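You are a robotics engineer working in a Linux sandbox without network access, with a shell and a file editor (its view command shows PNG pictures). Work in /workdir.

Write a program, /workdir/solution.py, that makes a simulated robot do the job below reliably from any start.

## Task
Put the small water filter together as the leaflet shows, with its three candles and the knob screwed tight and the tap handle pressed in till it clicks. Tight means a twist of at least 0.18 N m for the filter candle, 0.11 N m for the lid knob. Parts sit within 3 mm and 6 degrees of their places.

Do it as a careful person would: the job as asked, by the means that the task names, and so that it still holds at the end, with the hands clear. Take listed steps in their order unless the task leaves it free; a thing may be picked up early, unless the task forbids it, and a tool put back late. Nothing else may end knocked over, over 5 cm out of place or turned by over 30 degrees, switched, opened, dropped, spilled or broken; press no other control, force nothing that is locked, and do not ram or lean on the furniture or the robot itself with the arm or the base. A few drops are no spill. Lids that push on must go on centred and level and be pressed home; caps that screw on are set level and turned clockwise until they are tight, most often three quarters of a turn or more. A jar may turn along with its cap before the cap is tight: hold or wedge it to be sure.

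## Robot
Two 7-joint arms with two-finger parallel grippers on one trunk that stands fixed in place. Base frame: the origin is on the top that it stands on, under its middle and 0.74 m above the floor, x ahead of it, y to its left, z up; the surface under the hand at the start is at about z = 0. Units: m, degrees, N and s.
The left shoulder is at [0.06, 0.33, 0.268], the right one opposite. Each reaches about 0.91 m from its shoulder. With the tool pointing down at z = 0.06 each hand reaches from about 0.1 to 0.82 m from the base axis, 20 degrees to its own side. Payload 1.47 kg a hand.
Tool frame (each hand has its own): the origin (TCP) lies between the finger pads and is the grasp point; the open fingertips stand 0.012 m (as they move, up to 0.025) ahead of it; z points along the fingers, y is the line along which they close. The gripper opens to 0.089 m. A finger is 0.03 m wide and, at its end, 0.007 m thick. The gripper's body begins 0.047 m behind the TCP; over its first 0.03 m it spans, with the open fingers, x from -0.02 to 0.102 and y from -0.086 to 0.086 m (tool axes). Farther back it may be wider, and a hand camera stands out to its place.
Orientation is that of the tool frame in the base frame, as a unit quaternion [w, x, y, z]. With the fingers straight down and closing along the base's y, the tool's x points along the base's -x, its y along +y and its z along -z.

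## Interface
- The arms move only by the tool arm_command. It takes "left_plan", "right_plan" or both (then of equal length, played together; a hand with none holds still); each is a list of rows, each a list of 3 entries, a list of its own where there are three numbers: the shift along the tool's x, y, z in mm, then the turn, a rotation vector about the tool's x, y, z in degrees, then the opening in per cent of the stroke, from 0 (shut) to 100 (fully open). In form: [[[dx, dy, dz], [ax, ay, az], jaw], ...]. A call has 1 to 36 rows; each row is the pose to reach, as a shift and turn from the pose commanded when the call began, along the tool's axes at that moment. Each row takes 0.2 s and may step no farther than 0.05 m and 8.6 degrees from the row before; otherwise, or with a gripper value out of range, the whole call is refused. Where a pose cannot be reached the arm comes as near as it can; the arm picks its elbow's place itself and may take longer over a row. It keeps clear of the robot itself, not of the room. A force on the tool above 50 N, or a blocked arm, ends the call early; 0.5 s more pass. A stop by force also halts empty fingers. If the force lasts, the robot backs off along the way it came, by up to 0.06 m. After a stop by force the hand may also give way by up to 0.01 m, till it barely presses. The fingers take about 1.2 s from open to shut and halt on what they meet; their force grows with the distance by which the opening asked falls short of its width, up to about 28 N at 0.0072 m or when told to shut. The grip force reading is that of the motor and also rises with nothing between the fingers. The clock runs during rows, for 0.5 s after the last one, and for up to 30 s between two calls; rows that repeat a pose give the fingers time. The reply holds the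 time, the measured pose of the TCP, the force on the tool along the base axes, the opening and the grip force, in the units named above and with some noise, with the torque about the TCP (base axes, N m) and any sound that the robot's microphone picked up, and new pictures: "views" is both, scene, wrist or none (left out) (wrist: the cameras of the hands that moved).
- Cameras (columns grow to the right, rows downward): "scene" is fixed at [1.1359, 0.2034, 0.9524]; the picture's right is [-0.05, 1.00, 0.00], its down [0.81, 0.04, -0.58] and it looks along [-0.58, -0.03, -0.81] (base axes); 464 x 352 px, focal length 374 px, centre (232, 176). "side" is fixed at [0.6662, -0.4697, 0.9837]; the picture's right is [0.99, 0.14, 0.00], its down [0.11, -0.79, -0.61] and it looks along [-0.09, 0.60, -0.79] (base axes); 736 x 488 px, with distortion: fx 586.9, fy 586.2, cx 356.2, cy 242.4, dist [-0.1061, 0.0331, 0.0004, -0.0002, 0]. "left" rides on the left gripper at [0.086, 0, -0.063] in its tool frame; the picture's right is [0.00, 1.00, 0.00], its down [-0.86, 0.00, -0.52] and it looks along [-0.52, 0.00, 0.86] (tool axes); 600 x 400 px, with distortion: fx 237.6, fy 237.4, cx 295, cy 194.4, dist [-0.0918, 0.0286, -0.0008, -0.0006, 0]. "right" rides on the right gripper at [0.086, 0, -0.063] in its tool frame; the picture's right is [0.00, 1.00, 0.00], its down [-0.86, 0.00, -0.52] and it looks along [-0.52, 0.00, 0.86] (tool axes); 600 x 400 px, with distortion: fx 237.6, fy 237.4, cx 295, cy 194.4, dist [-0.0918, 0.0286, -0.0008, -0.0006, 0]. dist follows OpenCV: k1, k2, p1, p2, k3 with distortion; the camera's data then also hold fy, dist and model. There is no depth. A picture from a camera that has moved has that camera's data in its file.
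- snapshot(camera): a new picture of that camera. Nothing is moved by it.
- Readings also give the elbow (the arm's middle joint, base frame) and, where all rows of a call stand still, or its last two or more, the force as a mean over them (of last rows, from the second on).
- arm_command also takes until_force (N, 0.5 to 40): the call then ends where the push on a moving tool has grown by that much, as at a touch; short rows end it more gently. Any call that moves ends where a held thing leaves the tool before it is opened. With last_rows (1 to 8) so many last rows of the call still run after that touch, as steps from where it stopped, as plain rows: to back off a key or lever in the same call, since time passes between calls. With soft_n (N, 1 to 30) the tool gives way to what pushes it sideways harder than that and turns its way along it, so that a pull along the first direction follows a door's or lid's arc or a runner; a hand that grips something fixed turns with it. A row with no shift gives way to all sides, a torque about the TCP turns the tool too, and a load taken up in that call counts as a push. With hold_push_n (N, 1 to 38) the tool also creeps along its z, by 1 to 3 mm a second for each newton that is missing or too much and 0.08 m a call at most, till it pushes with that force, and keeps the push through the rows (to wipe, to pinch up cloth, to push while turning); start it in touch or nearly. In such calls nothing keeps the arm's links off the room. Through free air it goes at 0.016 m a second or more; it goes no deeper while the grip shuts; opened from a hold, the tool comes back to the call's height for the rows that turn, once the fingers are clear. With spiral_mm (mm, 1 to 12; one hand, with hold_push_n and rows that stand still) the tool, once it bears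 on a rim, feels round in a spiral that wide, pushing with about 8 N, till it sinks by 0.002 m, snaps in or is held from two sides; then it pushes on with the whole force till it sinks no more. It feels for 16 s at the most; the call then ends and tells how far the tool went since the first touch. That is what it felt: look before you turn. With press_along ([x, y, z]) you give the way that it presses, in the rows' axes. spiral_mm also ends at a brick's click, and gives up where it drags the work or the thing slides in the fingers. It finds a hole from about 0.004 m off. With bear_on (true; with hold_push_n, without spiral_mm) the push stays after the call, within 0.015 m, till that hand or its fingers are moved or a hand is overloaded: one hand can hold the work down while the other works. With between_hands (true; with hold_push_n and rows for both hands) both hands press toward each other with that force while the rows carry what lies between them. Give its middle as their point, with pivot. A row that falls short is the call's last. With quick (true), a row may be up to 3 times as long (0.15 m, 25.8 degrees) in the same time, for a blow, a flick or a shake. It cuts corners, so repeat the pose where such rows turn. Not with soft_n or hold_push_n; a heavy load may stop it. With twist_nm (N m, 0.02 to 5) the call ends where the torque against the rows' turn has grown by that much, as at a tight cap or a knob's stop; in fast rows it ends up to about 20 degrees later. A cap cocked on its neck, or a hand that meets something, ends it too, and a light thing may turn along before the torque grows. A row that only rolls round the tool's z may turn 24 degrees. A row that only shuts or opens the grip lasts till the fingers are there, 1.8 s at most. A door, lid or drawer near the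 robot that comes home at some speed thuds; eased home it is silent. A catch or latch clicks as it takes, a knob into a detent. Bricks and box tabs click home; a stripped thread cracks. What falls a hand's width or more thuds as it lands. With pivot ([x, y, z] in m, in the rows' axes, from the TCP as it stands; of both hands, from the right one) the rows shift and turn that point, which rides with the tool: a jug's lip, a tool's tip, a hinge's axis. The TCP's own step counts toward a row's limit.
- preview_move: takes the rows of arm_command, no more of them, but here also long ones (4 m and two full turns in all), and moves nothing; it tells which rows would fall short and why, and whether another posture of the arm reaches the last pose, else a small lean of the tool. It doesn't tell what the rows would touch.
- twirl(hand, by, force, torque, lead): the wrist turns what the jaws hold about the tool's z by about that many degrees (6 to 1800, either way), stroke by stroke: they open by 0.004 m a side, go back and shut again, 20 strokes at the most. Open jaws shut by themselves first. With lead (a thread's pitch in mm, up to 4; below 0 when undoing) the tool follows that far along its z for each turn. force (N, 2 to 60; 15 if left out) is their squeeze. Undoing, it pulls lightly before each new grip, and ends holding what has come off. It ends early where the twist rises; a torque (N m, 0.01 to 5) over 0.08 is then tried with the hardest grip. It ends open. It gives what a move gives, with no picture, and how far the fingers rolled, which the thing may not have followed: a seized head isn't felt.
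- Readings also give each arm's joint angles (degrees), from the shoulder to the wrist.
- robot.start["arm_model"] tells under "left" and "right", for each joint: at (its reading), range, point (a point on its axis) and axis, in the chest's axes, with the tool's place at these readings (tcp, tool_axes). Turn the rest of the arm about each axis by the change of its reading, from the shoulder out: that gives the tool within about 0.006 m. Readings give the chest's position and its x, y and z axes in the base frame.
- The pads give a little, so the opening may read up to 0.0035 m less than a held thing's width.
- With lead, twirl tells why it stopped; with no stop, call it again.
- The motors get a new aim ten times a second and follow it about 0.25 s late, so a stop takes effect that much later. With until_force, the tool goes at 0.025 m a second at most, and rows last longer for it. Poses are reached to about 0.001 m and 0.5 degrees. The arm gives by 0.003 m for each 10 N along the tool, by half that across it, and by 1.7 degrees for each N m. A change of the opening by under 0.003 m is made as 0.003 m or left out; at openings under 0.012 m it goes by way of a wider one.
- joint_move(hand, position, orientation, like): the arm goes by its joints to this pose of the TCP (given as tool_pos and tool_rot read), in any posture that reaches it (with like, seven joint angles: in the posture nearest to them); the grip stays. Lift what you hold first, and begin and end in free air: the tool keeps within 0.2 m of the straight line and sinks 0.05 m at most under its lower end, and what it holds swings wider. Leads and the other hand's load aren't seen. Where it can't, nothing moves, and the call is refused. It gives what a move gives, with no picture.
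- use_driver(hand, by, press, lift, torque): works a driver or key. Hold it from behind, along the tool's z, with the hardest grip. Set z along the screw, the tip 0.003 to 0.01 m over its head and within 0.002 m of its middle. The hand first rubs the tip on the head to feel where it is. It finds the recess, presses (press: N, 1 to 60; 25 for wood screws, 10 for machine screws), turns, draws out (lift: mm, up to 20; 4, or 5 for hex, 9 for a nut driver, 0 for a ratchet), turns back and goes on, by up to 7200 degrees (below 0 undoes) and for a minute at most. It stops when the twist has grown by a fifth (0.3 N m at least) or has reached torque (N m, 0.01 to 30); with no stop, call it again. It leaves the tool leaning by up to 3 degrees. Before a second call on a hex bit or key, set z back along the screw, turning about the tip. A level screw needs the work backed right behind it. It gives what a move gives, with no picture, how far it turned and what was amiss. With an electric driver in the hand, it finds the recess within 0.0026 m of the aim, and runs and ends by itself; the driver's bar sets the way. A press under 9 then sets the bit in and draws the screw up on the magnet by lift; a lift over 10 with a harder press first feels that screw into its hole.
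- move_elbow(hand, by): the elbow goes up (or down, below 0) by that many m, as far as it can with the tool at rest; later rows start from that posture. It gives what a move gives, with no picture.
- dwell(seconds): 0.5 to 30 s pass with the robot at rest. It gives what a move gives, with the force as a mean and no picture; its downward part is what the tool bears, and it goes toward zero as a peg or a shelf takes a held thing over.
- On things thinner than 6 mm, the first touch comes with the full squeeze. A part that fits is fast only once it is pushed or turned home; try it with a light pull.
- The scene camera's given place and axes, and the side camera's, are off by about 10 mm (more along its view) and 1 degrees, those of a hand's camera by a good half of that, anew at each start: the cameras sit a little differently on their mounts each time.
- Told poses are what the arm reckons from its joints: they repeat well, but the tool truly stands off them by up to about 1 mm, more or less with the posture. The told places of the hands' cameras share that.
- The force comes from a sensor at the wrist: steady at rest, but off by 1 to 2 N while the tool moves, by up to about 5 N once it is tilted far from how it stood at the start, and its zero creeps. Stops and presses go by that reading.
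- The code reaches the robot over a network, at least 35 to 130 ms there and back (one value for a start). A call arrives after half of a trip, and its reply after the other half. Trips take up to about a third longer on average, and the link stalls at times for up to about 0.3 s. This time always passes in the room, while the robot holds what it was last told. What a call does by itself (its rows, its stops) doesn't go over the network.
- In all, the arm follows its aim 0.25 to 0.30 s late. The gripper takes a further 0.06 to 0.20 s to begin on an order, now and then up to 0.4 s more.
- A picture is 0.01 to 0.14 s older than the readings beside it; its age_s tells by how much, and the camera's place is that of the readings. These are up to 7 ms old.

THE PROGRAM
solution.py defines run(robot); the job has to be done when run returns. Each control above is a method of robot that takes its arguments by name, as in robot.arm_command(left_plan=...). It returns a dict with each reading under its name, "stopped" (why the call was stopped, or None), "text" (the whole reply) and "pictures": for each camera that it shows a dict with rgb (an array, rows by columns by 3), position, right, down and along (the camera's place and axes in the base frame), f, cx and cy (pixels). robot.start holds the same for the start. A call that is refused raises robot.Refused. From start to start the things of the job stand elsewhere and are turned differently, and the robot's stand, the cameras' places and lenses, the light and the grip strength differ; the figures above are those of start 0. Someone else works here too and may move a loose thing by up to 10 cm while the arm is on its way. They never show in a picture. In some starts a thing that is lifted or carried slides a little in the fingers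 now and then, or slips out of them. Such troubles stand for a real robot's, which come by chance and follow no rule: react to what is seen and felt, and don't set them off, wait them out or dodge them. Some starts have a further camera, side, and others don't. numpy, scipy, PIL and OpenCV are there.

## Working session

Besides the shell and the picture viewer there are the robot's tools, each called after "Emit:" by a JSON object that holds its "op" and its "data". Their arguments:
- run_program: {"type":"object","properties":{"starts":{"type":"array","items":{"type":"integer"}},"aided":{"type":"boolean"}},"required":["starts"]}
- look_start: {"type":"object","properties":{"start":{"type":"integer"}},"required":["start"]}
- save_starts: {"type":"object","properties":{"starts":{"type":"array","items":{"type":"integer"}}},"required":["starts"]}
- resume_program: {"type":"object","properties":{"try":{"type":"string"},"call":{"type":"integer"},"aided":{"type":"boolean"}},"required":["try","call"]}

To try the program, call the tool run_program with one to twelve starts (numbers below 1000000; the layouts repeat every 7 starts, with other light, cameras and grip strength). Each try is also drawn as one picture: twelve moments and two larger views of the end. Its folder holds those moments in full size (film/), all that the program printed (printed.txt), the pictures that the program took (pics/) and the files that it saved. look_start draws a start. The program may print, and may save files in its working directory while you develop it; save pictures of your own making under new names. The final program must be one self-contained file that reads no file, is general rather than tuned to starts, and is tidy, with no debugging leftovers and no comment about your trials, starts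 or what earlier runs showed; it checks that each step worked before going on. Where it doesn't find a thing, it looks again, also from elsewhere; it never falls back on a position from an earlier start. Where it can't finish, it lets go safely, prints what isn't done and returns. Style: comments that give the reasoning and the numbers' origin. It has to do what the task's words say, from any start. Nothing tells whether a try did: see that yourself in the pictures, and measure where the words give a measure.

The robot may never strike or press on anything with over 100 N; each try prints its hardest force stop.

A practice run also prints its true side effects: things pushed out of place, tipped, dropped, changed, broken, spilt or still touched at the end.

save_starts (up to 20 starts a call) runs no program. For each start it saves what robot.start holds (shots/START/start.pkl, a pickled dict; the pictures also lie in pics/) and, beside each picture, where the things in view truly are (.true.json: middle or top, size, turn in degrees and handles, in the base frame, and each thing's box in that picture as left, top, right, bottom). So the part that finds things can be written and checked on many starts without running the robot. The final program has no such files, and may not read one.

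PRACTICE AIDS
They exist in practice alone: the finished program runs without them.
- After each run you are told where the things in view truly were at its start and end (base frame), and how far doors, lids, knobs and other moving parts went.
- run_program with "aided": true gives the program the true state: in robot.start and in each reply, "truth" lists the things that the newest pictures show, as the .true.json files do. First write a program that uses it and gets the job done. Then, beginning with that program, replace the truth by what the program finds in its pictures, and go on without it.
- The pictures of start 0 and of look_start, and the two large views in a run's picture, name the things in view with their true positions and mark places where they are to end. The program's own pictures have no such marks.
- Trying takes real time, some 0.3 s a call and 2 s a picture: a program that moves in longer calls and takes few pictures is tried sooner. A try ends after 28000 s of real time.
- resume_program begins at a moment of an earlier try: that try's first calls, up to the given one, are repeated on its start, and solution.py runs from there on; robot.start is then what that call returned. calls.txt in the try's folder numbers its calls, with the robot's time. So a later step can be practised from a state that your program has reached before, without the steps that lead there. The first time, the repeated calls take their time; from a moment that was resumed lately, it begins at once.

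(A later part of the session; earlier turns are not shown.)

View /workdir/tmp/a.png

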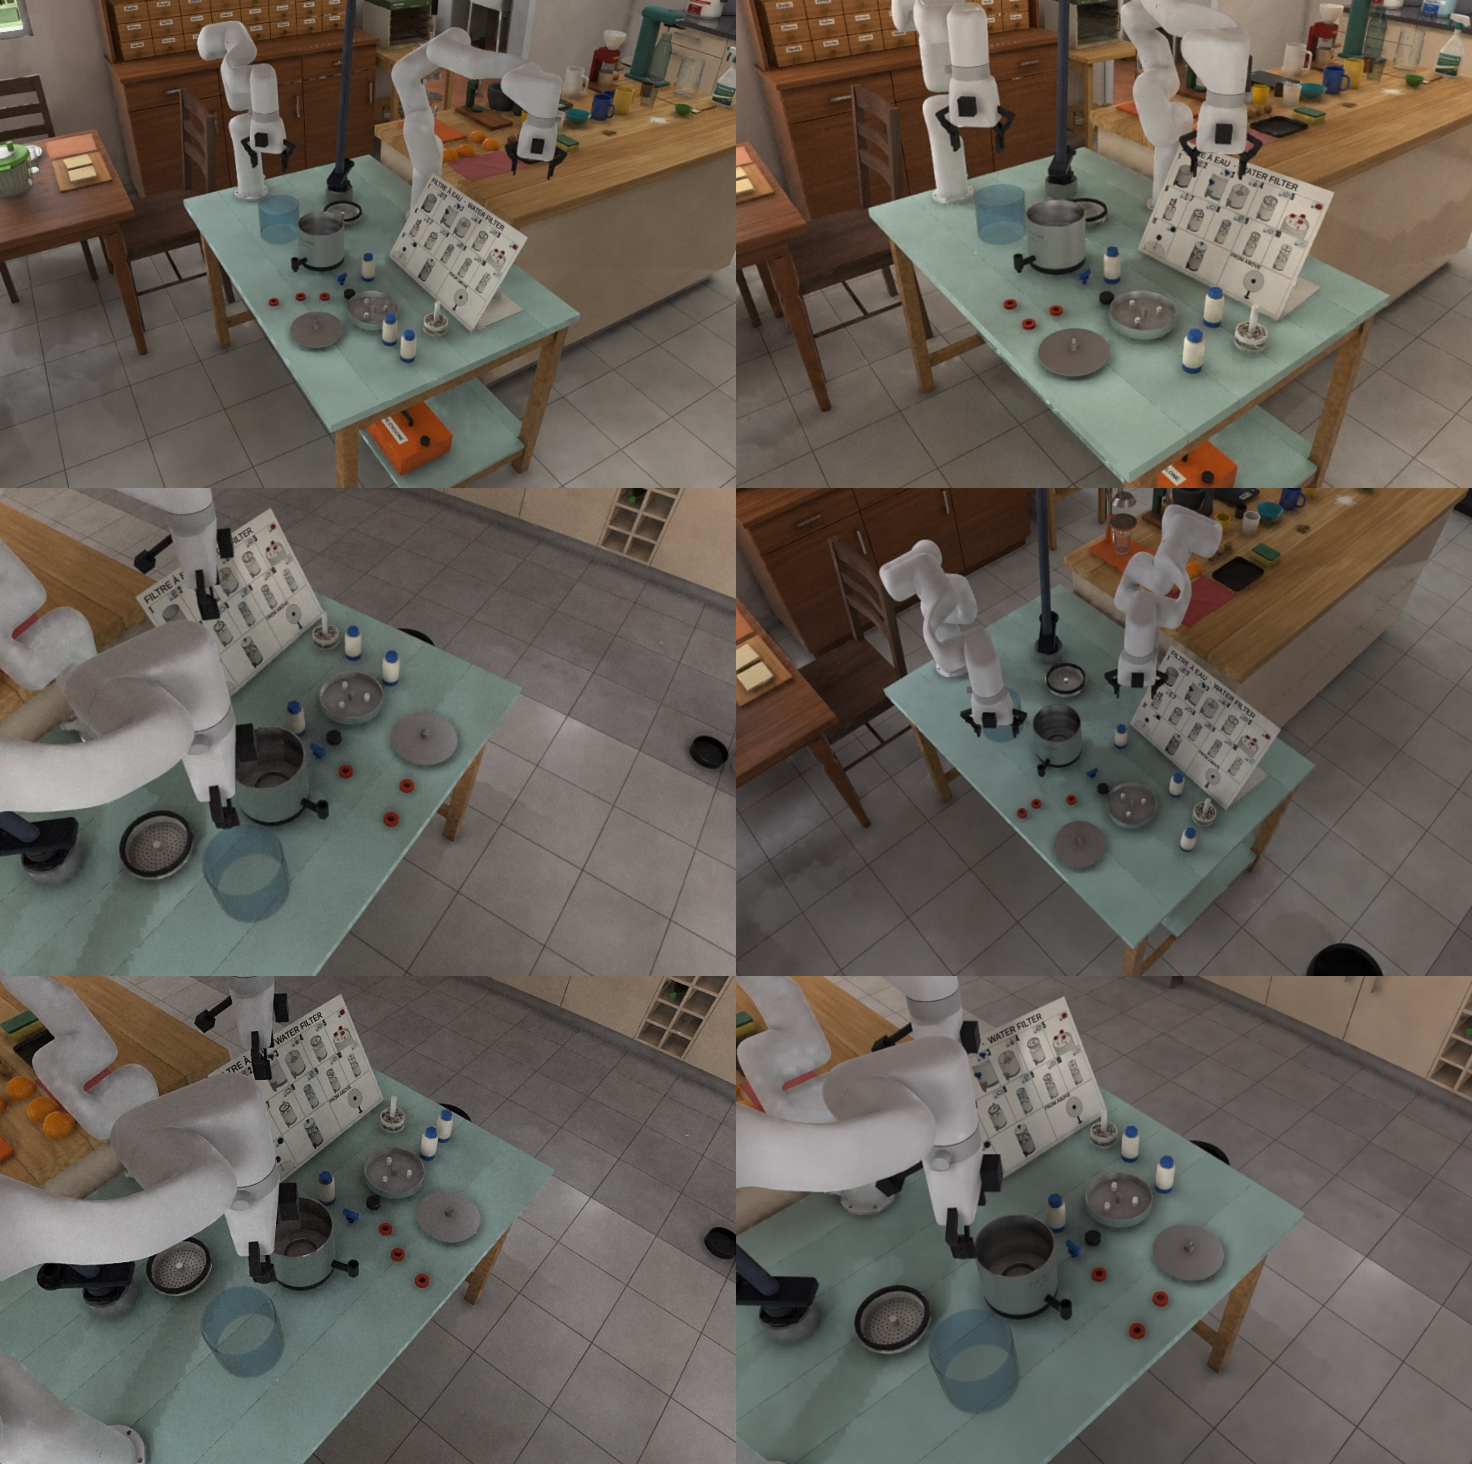

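```bash
mkdir -p /workdir/dev; cd /workdir/dev; cat > lib0.py <<'EOF'
import numpy as np, cv2, pickle, math
from scipy.spatial.transform import Rotation as Rot

def q2R(q): return Rot.from_quat([q[1],q[2],q[3],q[0]]).as_matrix()
def R2q(R):
    q=Rot.from_matrix(R).as_quat(); return [float(q[3]),float(q[0]),float(q[1]),float(q[2])]
def down(yaw,pitch=0,roll=0):
    # tool x at azimuth yaw; pitch>0 leans tool z toward -x (camera looks more level)
    c,s=math.cos(math.radians(yaw)),math.sin(math.radians(yaw))
    R=np.array([[c,s,0],[s,-c,0],[0,0,-1.]])
    return R@Rot.from_euler('y',-pitch,degrees=True).as_matrix()@Rot.from_euler('x',roll,degrees=True).as_matrix()
CAM=np.array([0.086,0,-0.063])
class B:
    def __init__(s,robot):
        s.r=robot; s.last=robot.start; s.jaw={h:min(100,robot.start[h+'_opening']/0.000888) for h in ('left','right')}; s.n=0; s.truth={}
        s.note(robot.start)
    def note(s,o):
        if 'left_tool_pos' in o or 'right_tool_pos' in o:
            d=dict(s.last); d.update(o); s.last=d
        return o
    def pose(s,h): return np.array(s.last[h+'_tool_pos']),q2R(s.last[h+'_tool_rot'])
    def show(s,h,tag=''):
        o=s.last
        p,R=s.pose(h)
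        print(tag,h,'t=%.1f'%o['time_s'],np.round(p,4),'yaw %.1f'%math.degrees(math.atan2(R[1,0],R[0,0])),'z',np.round(R[:,2],3),'F',o[h+'_force'],'M',o[h+'_moment'],'open',o[h+'_opening'],'gf',o[h+'_grasp_force'],'J',o[h+'_joint angles'],'stop',o.get('stopped'))
    def go(s,h,p=None,R=None,jaw=None,step=0.04,turn=8,hold=0,**kw):
        p0,R0=s.pose(h)
        p=p0 if p is None else np.array(p,float); R=R0 if R is None else R
        if jaw is not None: s.jaw[h]=jaw
        while True:
            p0,R0=s.pose(h)
            d=R0.T@(p-p0); rv=Rot.from_matrix(R0.T@R).as_rotvec(degrees=True)
            n=max(1,int(np.ceil(max(np.linalg.norm(d)/step,np.linalg.norm(rv)/turn))))
            m=min(n,36-hold)
            rows=[[list(map(float,d*1000*(i+1)/n)),list(map(float,rv*(i+1)/n)),float(s.jaw[h])] for i in range(m)]
            rows+=[rows[-1]]*hold
            o=s.note(s.r.arm_command(**{h+'_plan':rows},views='none',**kw))
            if m==n or o['stopped']: return o
    def jm(s,h,p,R,like=None):
        kw={} if like is None else {'like':[float(v) for v in like]}
        return s.note(s.r.joint_move(hand=h,position=[float(v) for v in p],orientation=R2q(R),**kw))
    def snap(s,c,name):
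        o=s.r.snapshot(camera=c); pic=o['pictures'][c]
        rec={'pic':pic,'truth':o.get('truth'),'state':{k:v for k,v in s.last.items() if k not in('pictures','text')}}
        pickle.dump(rec,open(f'{name}.pkl','wb'))
        cv2.imwrite(f'{name}.png',pic['rgb'][...,::-1])
        return o
    def look(s,h,target,dist,yaw,pitch,name,joint=False):
        R=down(yaw,pitch); a=R@np.array([-0.5164,0,0.8564])
        p=np.array(target)-a*dist-R@CAM
        if joint: s.jm(h,p,R)
        else: s.go(h,p,R)
        s.show(h,name)
        return s.snap(h,name)
def T(robot,name): return [t for t in robot.start['truth'] if t['name']==name]
EOF
cat > e1.py <<'EOF'
def run(robot):
    b=B(robot)
    print(robot.start['truth'] if isinstance(robot.start['truth'],dict) else robot.start['truth'][:2])
    c=np.array([0.4,0.522,0.133]); u=np.array([math.cos(math.radians(55)),math.sin(math.radians(55)),0]); n=np.array([u[1],-u[0],0])
    p,R=b.pose('left')
    b.go('left',p+[0,0,0.12])
    b.go('left',[0.55,0.3,0.4],down(90))
    b.go('left',[0.55,0.3,0.4],down(-35))
    o=b.look('left',c+[0,0,0.02],0.30,-35,20,'leaf_all')
    print(o['text'],o.keys())
    up=np.array([0,0,1.])*0.84-n*0.54
    for k,(du,dv) in enumerate([(-0.13,0.05),(0,0.05),(0.13,0.05),(0.13,-0.02),(0,-0.02),(-0.13,-0.02)]):
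        b.look('left',c+u*du+up*dv,0.21,-35,10,f'leaf_{k}')
EOF
cat lib0.py e1.py > ../solution.py
```

```text
(no output)
```

Emit:
{"op": "run_program", "data": {"starts": [0], "aided": true}}

```text
start 0: the program ran to its end; ended at 20 s after 17 calls; force stops 0; side effects: none; picture: runs/003_start0/film.png
truly, at the start (base frame, m): small filter tank middle [0.443, 0.085, 0.068], turned 53.0 degrees; mineral cartridge middle [0.588, 0.43, 0.049], turned 140.0 degrees; candle plate middle [0.619, 0.286, 0.017], turned 135.0 degrees; candle seal middle [0.594, -0.023, 0.004], turned 19.0 degrees; candle seal middle [0.598, 0.112, 0.004], turned -60.0 degrees; candle seal middle [0.654, 0.0, 0.004], turned 139.0 degrees; large gasket middle [0.177, 0.011, 0.029], turned -53.0 degrees; upper chamber middle [0.35, -0.079, 0.058], turned -53.0 degrees; strainer middle [0.177, 0.011, 0.012], turned -53.0 degrees; small filter lid middle [0.756, 0.162, 0.022], turned -137.0 degrees; tap handle middle [0.514, 0.242, 0.018], turned -60.0 degrees; filter candle middle [0.633, 0.504, 0.043], turned 162.0 degrees; filter candle middle [0.686, 0.452, 0.043], turned 159.0 degrees; filter candle middle [0.45, 0.276, 0.043], turned -55.0 degrees; lid knob middle [0.562, 0.202, 0.011], turned -45.0 degrees; water filter leaflet middle [0.4, 0.522, 0.133], turned 55.0 degrees
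truly, at the end (base frame, m): small filter tank middle [0.443, 0.085, 0.068], turned 53.0 degrees; mineral cartridge middle [0.588, 0.43, 0.049], turned 140.0 degrees; candle plate middle [0.619, 0.286, 0.017], turned 135.0 degrees; candle seal middle [0.594, -0.023, 0.004], turned 19.0 degrees; candle seal middle [0.598, 0.112, 0.004], turned -60.0 degrees; candle seal middle [0.654, 0.0, 0.004], turned 139.0 degrees; large gasket middle [0.177, 0.011, 0.029], turned -53.0 degrees; upper chamber middle [0.35, -0.079, 0.058], turned -53.0 degrees; strainer middle [0.177, 0.011, 0.012], turned -53.0 degrees; small filter lid middle [0.756, 0.162, 0.022], turned -137.0 degrees; tap handle middle [0.514, 0.242, 0.018], turned -60.0 degrees; filter candle middle [0.633, 0.504, 0.043], turned 162.0 degrees; filter candle middle [0.686, 0.452, 0.043], turned 159.0 degrees; filter candle middle [0.45, 0.276, 0.043], turned -55.0 degrees; lid knob middle [0.562, 0.202, 0.011], turned -45.0 degrees; water filter leaflet middle [0.4, 0.522, 0.133], turned 55.0 degrees
[{'name': 'small filter tank', 'centre': [0.443, 0.085, 0.068], 'size': [0.144, 0.202, 0.135], 'yaw': 53.0, 'tilt': 0, 'foot_top_z': [0.0, 0.135]}, {'name': 'mineral cartridge', 'centre': [0.588, 0.43, 0.049], 'size': [0.064, 0.064, 0.097], 'yaw': 140.0, 'tilt': 0, 'foot_top_z': [0.0, 0.097]}]
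leaf_all left t=9.9 [0.5068 0.4475 0.3116] yaw -34.8 z [-0.281  0.191 -0.941] F [0.0, -0.1, 0.1] M [0.01, 0.0, -0.01] open 0.0888 gf 0.0 J [-70.9, 35.2, 87.9, 88.8, -41.4, 108.7, -19.1] stop None
taken dict_keys(['stopped', 'text', 'taken', 'truth', 'pictures'])
leaf_0 left t=11.9 [0.3374 0.4072 0.2867] yaw -35.0 z [-0.138  0.104 -0.985] F [0.1, 0.1, -0.1] M [-0.01, 0.01, 0.0] open 0.0888 gf 0.1 J [-118.0, 56.0, 133.9, 131.9, -38.1, 103.0, -5.8] stop None
leaf_1 left t=13.4 [0.4135 0.5132 0.2856] yaw -35.2 z [-0.154  0.101 -0.983] F [0.2, 0.1, -0.2] M [0.0, 0.02, 0.0] open 0.0888 gf 0.1 J [-109.3, 49.5, 115.0, 114.0, -46.9, 101.7, -20.7] stop None
leaf_2 left t=15.0 [0.487  0.6196 0.2853] yaw -35.1 z [-0.143  0.095 -0.985] F [0.0, -0.2, 0.0] M [0.05, 0.0, 0.0] open 0.0888 gf 0.0 J [-91.5, 48.0, 94.4, 89.8, -53.4, 101.7, -34.6] stop None
leaf_3 left t=16.1 [0.5181 0.5976 0.2274] yaw -34.9 z [-0.14   0.1   -0.985] F [0.0, 0.1, -0.2] M [0.0, 0.01, -0.01] open 0.0888 gf 0.1 J [-85.8, 51.6, 89.1, 93.1, -56.6, 96.0, -29.0] stop None
leaf_4 left t=17.9 [0.4437 0.4915 0.2279] yaw -34.9 z [-0.135  0.101 -0.986] F [0.0, 0.0, 0.0] M [0.01, 0.02, 0.0] open 0.0888 gf 0.0 J [-102.9, 50.3, 107.1, 118.3, -50.6, 93.4, -15.6] stop None
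leaf_5 left t=19.4 [0.3688 0.3847 0.2275] yaw -35.0 z [-0.143  0.102 -0.984] F [0.2, -0.1, 0.1] M [0.0, 0.04, -0.01] open 0.0888 gf 0.1 J [-110.7, 53.4, 123.8, 135.7, -42.6, 93.5, -1.5] stop None
```

```bash
cd /workdir/runs/003_start0; ls -R . | head -60; cat calls.txt | cut -c1-200; python3 -c "
import cv2,numpy as np
im=cv2.imread('leaf_all.png'); cv2.imwrite('/workdir/tmp/a.png',cv2.resize(im,None,fx=2.5,fy=2.5,interpolation=cv2.INTER_CUBIC))"
```

```text
.:
calls.txt
film
film.png
leaf_0.pkl
leaf_0.png
leaf_1.pkl
leaf_1.png
leaf_2.pkl
leaf_2.png
leaf_3.pkl
leaf_3.png
leaf_4.pkl
leaf_4.png
leaf_5.pkl
leaf_5.png
leaf_all.pkl
leaf_all.png
pics
printed.txt
solution.py

./film:
00_0s.png
01_0s.png
02_8s.png
03_8s.png
04_8s.png
05_13s.png
06_13s.png
07_19s.png
08_19s.png
09_19s.png
10_20s.png
11_20s.png

./pics:
000_left.json
000_left.png
000_right.json
000_right.png
000_scene.json
000_scene.png
000_side.json
000_side.png
006_left.json
006_left.png
008_left.json
008_left.png
011_left.json
011_left.png
013_left.json
013_left.png
015_left.json
015_left.png
017_left.json
017_left.png
020_left.json
020_left.png
1 1.4 s arm_command
2 4.5 s arm_command
3 8.3 s arm_command
4 9.9 s arm_command
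5 10.1 s snapshot
6 11.9 s arm_command
7 12.0 s snapshot
8 13.4 s arm_command
9 13.5 s snapshot
10 15.0 s arm_command
11 15.1 s snapshot
12 16.1 s arm_command
13 16.2 s snapshot
14 17.9 s arm_command
15 17.9 s snapshot
16 19.4 s arm_command
17 19.5 s snapshot
```

View /workdir/tmp/a.png

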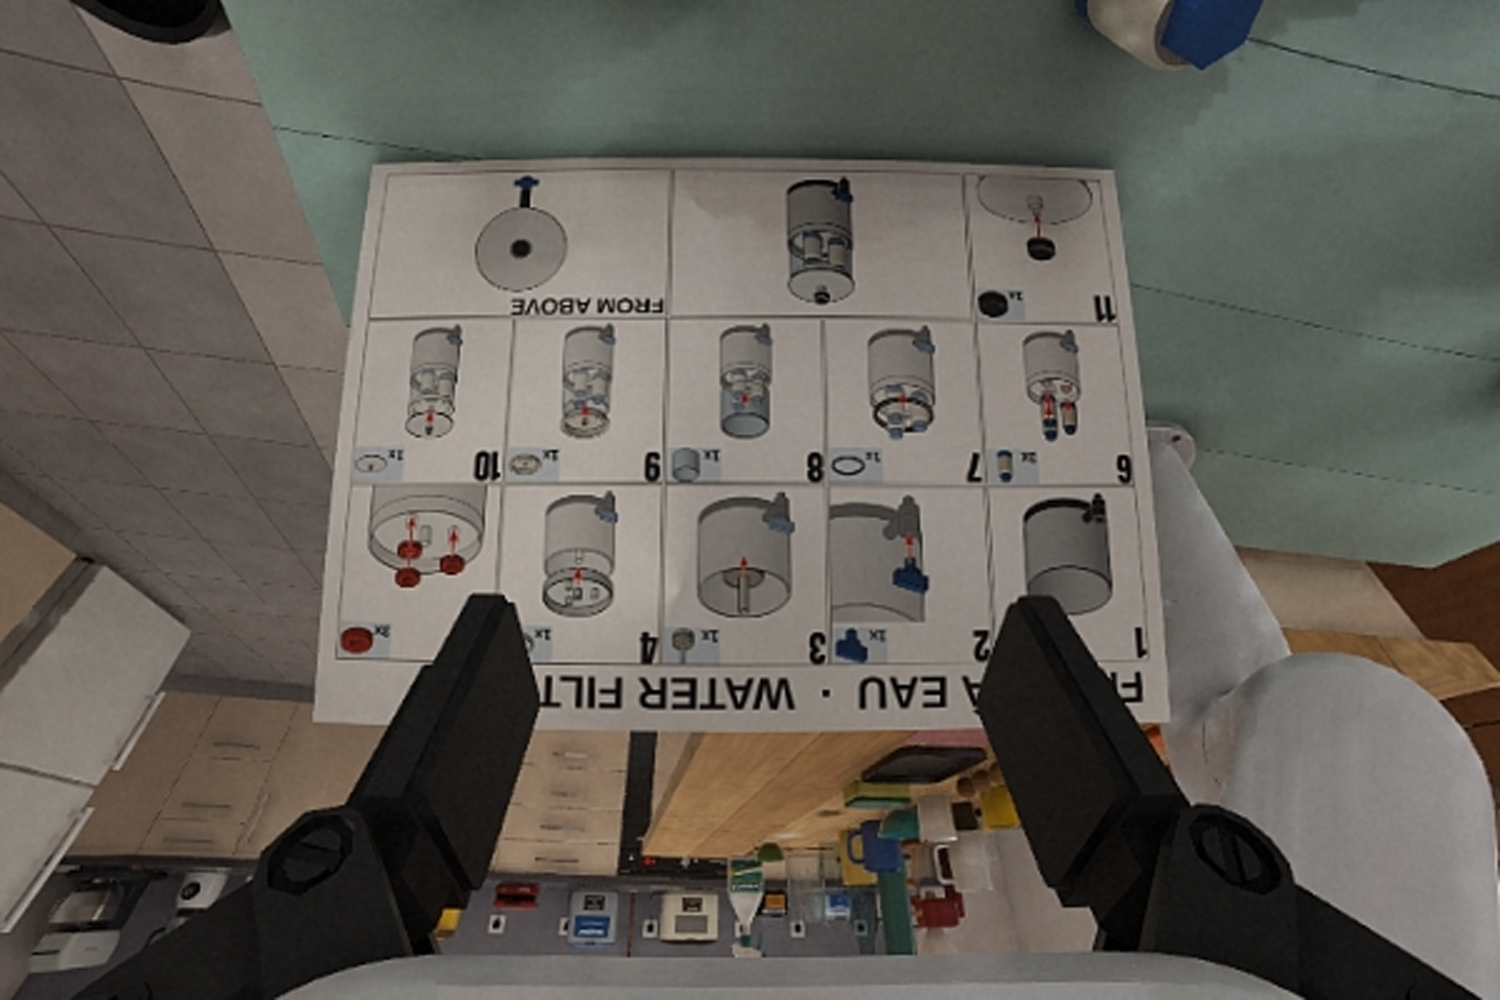

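```bash
cd /workdir/runs/003_start0; python3 -c "
import cv2,numpy as np
def f(k):
    im=cv2.imread(f'leaf_{k}.png')[20:280,150:450][::-1,::-1]
    return cv2.resize(im,None,fx=2.2,fy=2.2,interpolation=cv2.INTER_CUBIC)
im=np.vstack([np.hstack([f(k) for k in (0,1,2)]),np.hstack([f(k) for k in (5,4,3)])])
cv2.imwrite('/workdir/tmp/a.png',np.clip(im*1.4,0,255).astype('uint8'))"
```

```text
(no output)
```

View /workdir/tmp/a.png

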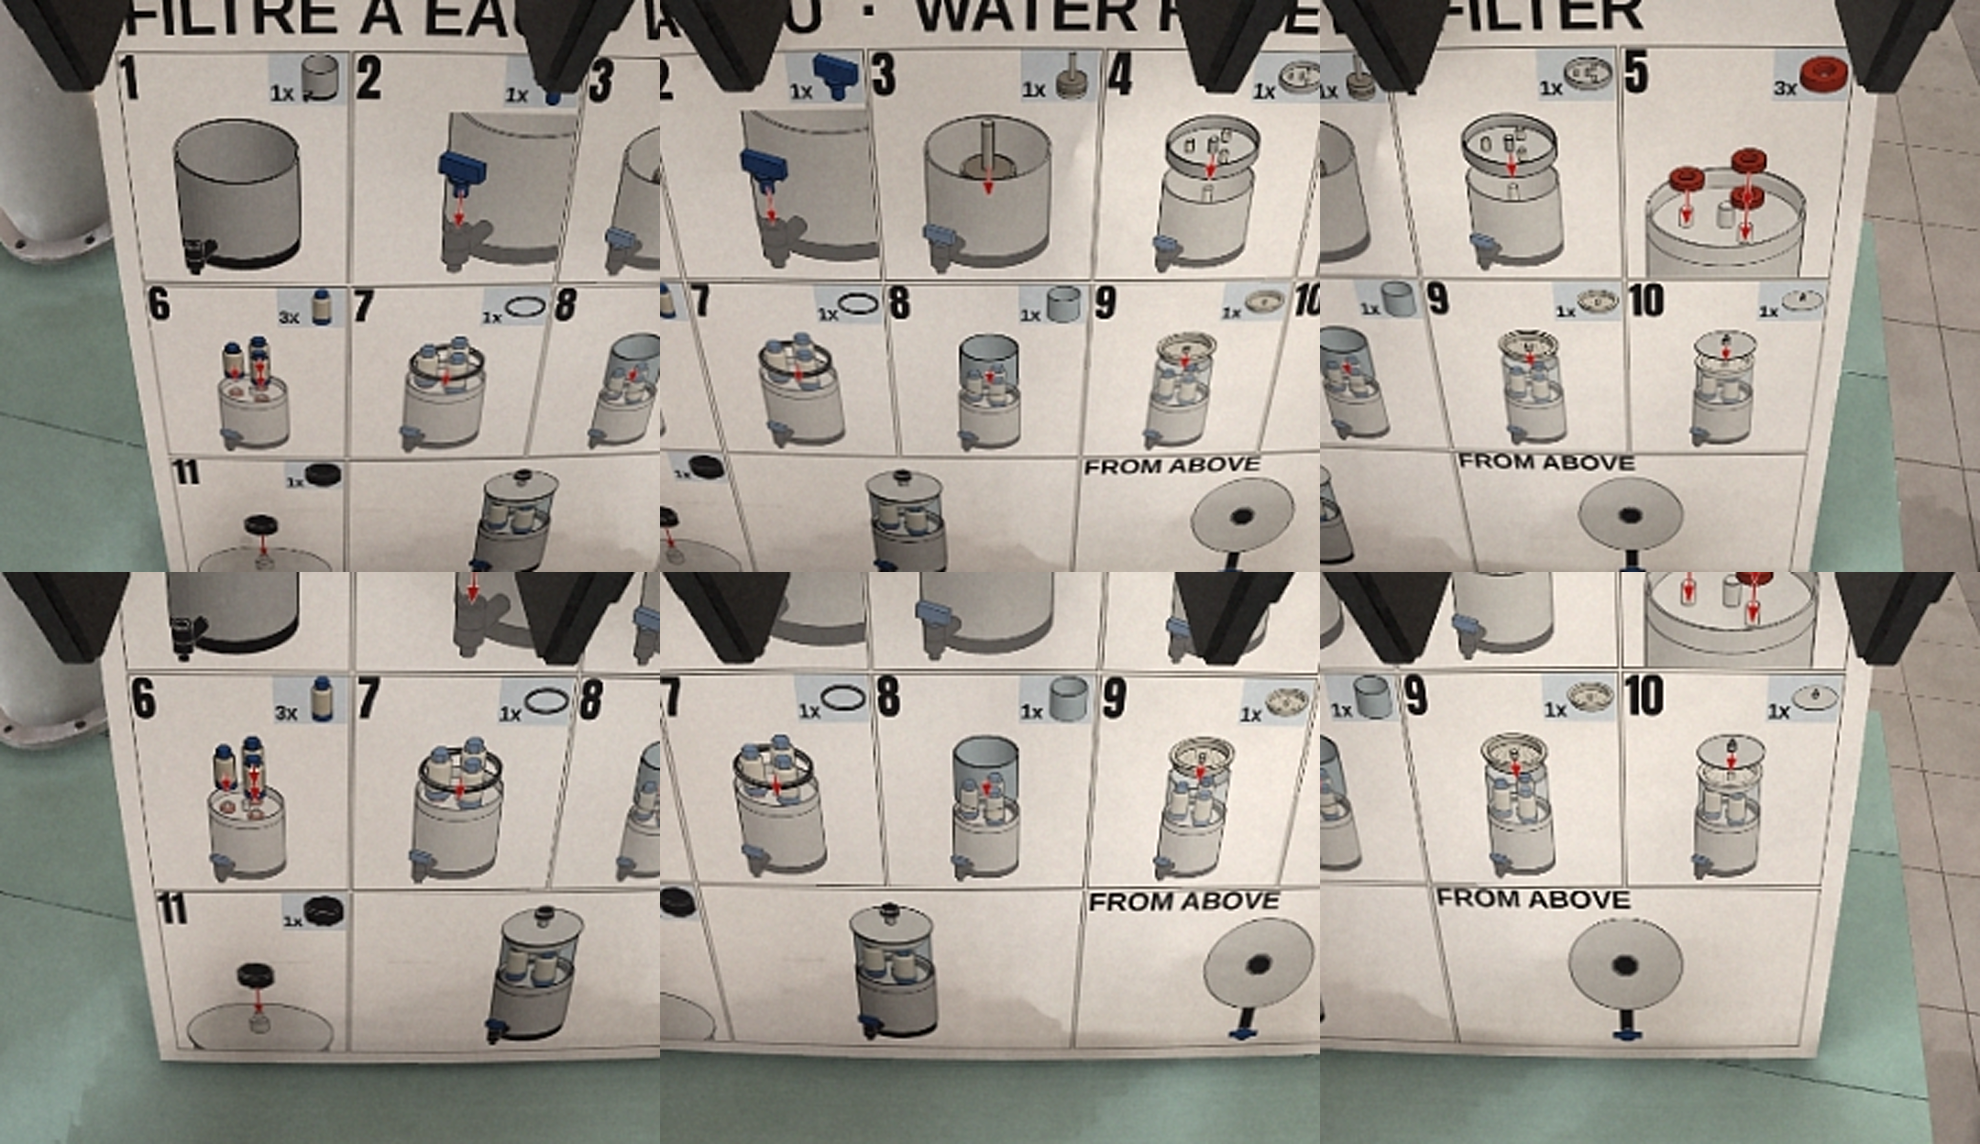

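```bash
cd /workdir/dev; cat >> lib0.py <<'EOF'
SH={'left':np.array([0.06,0.33]),'right':np.array([0.06,-0.33])}
def az(h,p): return math.degrees(math.atan2(p[1]-SH[h][1],p[0]-SH[h][0]))
def cur_yaw(b,h):
    p,R=b.pose(h); y=math.degrees(math.atan2(R[1,1],R[0,1]))+90
    est=az(h,p)+b.last[h+'_joint angles'][6]*(1 if h=='left' else -1)
    return y+360*round((est-y)/360)
def goy(b,h,p,yaw,pitch=0,**kw):
    # move with an unwrapped yaw
    y0=cur_yaw(b,h); p0,_=b.pose(h); p=np.array(p,float)
    n=max(1,int(np.ceil(abs(yaw-y0)/150)))
    for i in range(n):
        o=b.go(h,p0+(p-p0)*(i+1)/n,down(y0+(yaw-y0)*(i+1)/n,pitch*(i+1)/n),**kw)
    return o
def view(b,h,target,dist,yaw,pitch,name,zsafe=0.2,elev=None):
    R=down(yaw,pitch); a=R@np.array([-0.5164,0,0.8564])
    if elev is not None: a=down(yaw)@np.array([-math.cos(math.radians(elev)),0,math.sin(math.radians(elev))])
    p=np.array(target)-a*dist-R@CAM
    p0,R0=b.pose(h)
    if p0[2]<zsafe: b.go(h,[p0[0],p0[1],zsafe])
    goy(b,h,[p[0],p[1],max(p[2],zsafe)],yaw,pitch)
    b.go(h,p,R,until_force=8) if p[2]<0.1 else b.go(h,p,R)
    b.show(h,name); return b.snap(h,name)
EOF
cat > e2.py <<'EOF'
def run(robot):
    b=B(robot); L,Rr='left','right'
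    p,R=b.pose('left')
    b.go('left',[0.5,0.25,0.36])
    b.go('right',[0.35,-0.3,0.3])
    view(b,L,[0.619,0.286,0.017],0.15,90,0,'plate_top',elev=88)
    view(b,L,[0.619,0.286,0.017],0.15,0,0,'plate_obl',elev=55)
    view(b,L,[0.514,0.242,0.018],0.11,30,0,'handle_a',elev=60)
    view(b,L,[0.514,0.242,0.018],0.11,-20,0,'handle_b',elev=80)
    view(b,L,[0.562,0.202,0.018],0.11,0,0,'knob_a',elev=70)
    view(b,L,[0.756,0.162,0.02],0.14,60,0,'lid_a',elev=60)
    view(b,L,[0.756,0.162,0.02],0.14,0,10,'lid_b',elev=45)
    view(b,L,[0.588,0.43,0.05],0.17,-60,0,'cart_a',elev=60)
    view(b,L,[0.588,0.43,0.05],0.16,-60,0,'cart_top',elev=88)
    view(b,L,[0.686,0.452,0.05],0.16,-60,0,'candle_top',elev=88)
    view(b,L,[0.686,0.452,0.045],0.21,-70,10,'candle_a',elev=30)
    view(b,L,[0.443,0.085,0.03],0.21,0,0,'tank_top',elev=89)
    b.go(L,[0.5,0.25,0.36])
    b.go(L,[0.55,0.45,0.38])
    view(b,Rr,[0.53,0.02,0.04],0.14,-37,0,'tap_top',elev=88,zsafe=0.22)
    view(b,Rr,[0.53,0.02,0.04],0.17,-80,10,'tap_a',elev=40,zsafe=0.22)
    view(b,Rr,[0.594,-0.023,0.004],0.11,0,0,'seal_top',elev=85)
    view(b,Rr,[0.594,-0.023,0.004],0.15,0,0,'seal_a',elev=40)
    view(b,Rr,[0.35,-0.079,0.06],0.2,-60,0,'chamber_top',elev=88)
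    view(b,Rr,[0.35,-0.079,0.06],0.25,-60,10,'chamber_a',elev=35)
    view(b,Rr,[0.177,0.011,0.02],0.16,-60,0,'strainer_top',elev=88)
    view(b,Rr,[0.177,0.011,0.02],0.21,-90,10,'strainer_a',elev=30)
EOF
cat lib0.py e2.py > ../solution.py
```

```text
(no output)
```

Emit:
{"op": "run_program", "data": {"starts": [0], "aided": true}}

```text
start 0: the program ran to its end; ended at 141 s after 83 calls; force stops 1, the hardest at 51 N; side effects: none; picture: runs/004_start0/film.png
truly, at the start (base frame, m): small filter tank middle [0.443, 0.085, 0.068], turned 53.0 degrees; mineral cartridge middle [0.588, 0.43, 0.049], turned 140.0 degrees; candle plate middle [0.619, 0.286, 0.017], turned 135.0 degrees; candle seal middle [0.594, -0.023, 0.004], turned 19.0 degrees; candle seal middle [0.598, 0.112, 0.004], turned -60.0 degrees; candle seal middle [0.654, 0.0, 0.004], turned 139.0 degrees; large gasket middle [0.177, 0.011, 0.029], turned -53.0 degrees; upper chamber middle [0.35, -0.079, 0.058], turned -53.0 degrees; strainer middle [0.177, 0.011, 0.012], turned -53.0 degrees; small filter lid middle [0.756, 0.162, 0.022], turned -137.0 degrees; tap handle middle [0.514, 0.242, 0.018], turned -60.0 degrees; filter candle middle [0.633, 0.504, 0.043], turned 162.0 degrees; filter candle middle [0.686, 0.452, 0.043], turned 159.0 degrees; filter candle middle [0.45, 0.276, 0.043], turned -55.0 degrees; lid knob middle [0.562, 0.202, 0.011], turned -45.0 degrees; water filter leaflet middle [0.4, 0.522, 0.133], turned 55.0 degrees
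truly, at the end (base frame, m): small filter tank middle [0.443, 0.085, 0.068], turned 53.0 degrees; mineral cartridge middle [0.588, 0.43, 0.049], turned 140.0 degrees; candle plate middle [0.619, 0.286, 0.017], turned 135.0 degrees; candle seal middle [0.594, -0.023, 0.004], turned 19.0 degrees; candle seal middle [0.598, 0.112, 0.004], turned -60.0 degrees; candle seal middle [0.654, 0.0, 0.004], turned 139.0 degrees; large gasket middle [0.177, 0.011, 0.029], turned -53.0 degrees; upper chamber middle [0.35, -0.079, 0.058], turned -53.0 degrees; strainer middle [0.177, 0.011, 0.012], turned -53.0 degrees; small filter lid middle [0.756, 0.162, 0.022], turned -137.0 degrees; tap handle middle [0.514, 0.242, 0.018], turned -60.0 degrees; filter candle middle [0.633, 0.504, 0.043], turned 162.0 degrees; filter candle middle [0.686, 0.452, 0.043], turned 159.0 degrees; filter candle middle [0.45, 0.276, 0.043], turned -56.0 degrees; lid knob middle [0.562, 0.202, 0.011], turned -45.0 degrees; water filter leaflet middle [0.4, 0.522, 0.133], turned 55.0 degrees
 None
candle_top left t=71.4 [0.6459 0.5214 0.1471] yaw -60.0 z [ 0.004 -0.    -1.   ] F [-0.2, -0.1, -0.2] M [0.02, -0.02, 0.01] open 0.0888 gf 0.0 J [-162.4, -43.3, 129.6, 84.2, 34.7, 68.6, -97.7] stop None
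candle_a left t=75.5 [0.7168 0.3709 0.1029] yaw -70.2 z [-0.054  0.162 -0.985] F [0.2, 0.1, 0.0] M [0.0, 0.01, 0.0] open 0.0888 gf 0.0 J [-154.0, -57.0, 133.4, 66.6, 29.6, 72.1, -85.7] stop None
tank_top left t=80.7 [0.3609 0.084  0.1762] yaw 0.1 z [-0.006 -0.    -1.   ] F [0.0, 0.0, -0.3] M [0.01, 0.02, 0.0] open 0.0888 gf 0.0 J [-37.9, -37.7, 69.4, 135.6, 39.0, 65.7, 8.2] stop None
tap_top right t=93.1 [0.4652 0.0701 0.1465] yaw -36.7 z [-0.007 -0.002 -1.   ] F [-0.6, -0.8, 3.0] M [0.06, 0.02, 0.01] open 0.0892 gf 0.4 J [33.4, 24.1, 13.0, 99.4, -6.0, 57.4, 85.2] stop stopped in row 3 (right hand): the force on the tool passed its limit at 51 N (the readings are from after the stop); the commanded pose is now the measured one
tap_a right t=97.7 [ 0.5369 -0.0137  0.1022] yaw -80.0 z [-0.029  0.173 -0.985] F [-0.2, -0.1, 0.2] M [0.01, -0.05, 0.0] open 0.0888 gf 0.0 J [25.4, 25.4, 5.9, 106.2, 9.8, 45.3, 103.9] stop None
seal_top right t=108.5 [ 0.5212 -0.0188  0.0697] yaw -0.4 z [ 0.012  0.024 -1.   ] F [-1.3, 0.1, 4.5] M [0.25, 0.06, 0.04] open 0.09 gf 2.6 J [22.5, 27.6, 12.4, 108.5, -7.2, 43.3, 38.8] stop stopped in row 4 (right hand): the force on the tool changed by as much as was asked; the commanded pose now lies on the row's line, as far along as the tool got
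seal_a right t=118.6 [ 0.6229 -0.0223  0.0373] yaw 0.3 z [ 0.    -0.002 -1.   ] F [0.1, -0.3, 0.2] M [0.05, 0.01, 0.01] open 0.0888 gf 0.1 J [21.8, 46.6, 9.3, 81.6, -8.7, 52.5, 33.3] stop None
chamber_top right t=123.6 [ 0.3111 -0.0103  0.1977] yaw -60.1 z [-0.002 -0.003 -1.   ] F [-0.2, 0.0, 0.1] M [0.01, -0.04, 0.01] open 0.0888 gf 0.0 J [34.4, -10.3, 16.8, 132.7, 3.4, 57.4, 109.2] stop None
chamber_a right t=127.2 [ 0.4047 -0.1734  0.1561] yaw -59.9 z [-0.086  0.151 -0.985] F [-0.2, -0.2, 0.1] M [0.02, -0.04, 0.0] open 0.0888 gf 0.1 J [23.2, -10.4, -3.6, 140.7, 11.7, 52.1, 72.2] stop None
strainer_top right t=132.2 [0.1364 0.0808 0.1167] yaw -59.9 z [-0.001 -0.002 -1.   ] F [-0.4, -0.2, 0.2] M [0.03, -0.04, 0.01] open 0.0888 gf 0.1 J [36.7, -0.1, 42.7, 137.0, 0.2, 43.2, 139.2] stop None
strainer_a right t=140.7 [ 0.1777 -0.0753  0.0782] yaw -89.9 z [ 0.001  0.173 -0.985] F [-0.2, -0.2, 0.1] M [0.03, -0.05, 0.01] open 0.0888 gf 0.0 J [43.4, -28.8, 27.0, 172.0, 35.0, 29.0, 128.3] stop None
```

```bash
cd /workdir/dev; cat > mos.py <<'EOF'
import sys,cv2,numpy as np,pickle
def proj(pic,P):
    P=np.asarray(P,float)-pic['position']; x=P@pic['right']/(P@pic['along']); y=P@pic['down']/(P@pic['along'])
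    k1,k2,p1,p2,k3=pic.get('dist',np.zeros(5)); r=x*x+y*y; g=1+k1*r+k2*r*r+k3*r**3
    return np.stack([pic['cx']+pic['f']*(x*g+2*p1*x*y+p2*(r+2*x*x)),pic['cy']+pic.get('fy',pic['f'])*(y*g+p1*(r+2*y*y)+2*p2*x*y)],-1)
def crop(path,P,half,out=600,gain=1.3,rot=False):
    pic=pickle.load(open(path+'.pkl','rb'))['pic']; u,v=proj(pic,P)
    s=out/(2*half); M=np.array([[s,0,out/2-s*u],[0,s,out/2-s*v]])
    im=cv2.warpAffine(pic['rgb'][...,::-1],M,(out,out),flags=cv2.INTER_CUBIC)
    im=np.clip(255*(im/255.)**0.8*gain,0,255).astype('uint8')
    if rot: im=np.ascontiguousarray(im[::-1,::-1])
    cv2.putText(im,path.split('/')[-1],(5,18),0,0.6,(0,255,255),1)
    return im
def save(ims,cols,path='/workdir/tmp/a.png'):
    ims=list(ims)
    while len(ims)%cols: ims.append(np.zeros_like(ims[0]))
    cv2.imwrite(path,np.vstack([np.hstack(ims[i:i+cols]) for i in range(0,len(ims),cols)]))
EOF
python3 -c "
from mos import *
d='/workdir/runs/004_start0/'
save([crop(d+n,P,h,500,rot=True) for n,P,h in [('plate_top',[0.619,0.286,0.017],150),('plate_obl',[0.619,0.286,0.017],140),('handle_a',[0.514,0.242,0.018],65),('handle_b',[0.514,0.242,0.018],70),('knob_a',[0.562,0.202,0.018],60),('lid_a',[0.756,0.162,0.02],140),('lid_b',[0.756,0.162,0.02],140),('cart_a',[0.588,0.43,0.05],80),('cart_top',[0.588,0.43,0.05],80)]],3)
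save([crop(d+n,P,h,500,rot=True) for n,P,h in [('candle_top',[0.686,0.452,0.05],70),('candle_a',[0.686,0.452,0.045],70),('tank_top',[0.443,0.085,0.06],170),('tap_top',[0.53,0.02,0.04],70),('tap_a',[0.53,0.02,0.04],80),('seal_a',[0.594,-0.023,0.004],40),('chamber_top',[0.35,-0.079,0.06],150),('chamber_a',[0.35,-0.079,0.06],110),('strainer_top',[0.177,0.011,0.02],140),('strainer_a',[0.177,0.011,0.02],110)]],4,'/workdir/tmp/b.png')
"
```

```text
(no output)
```

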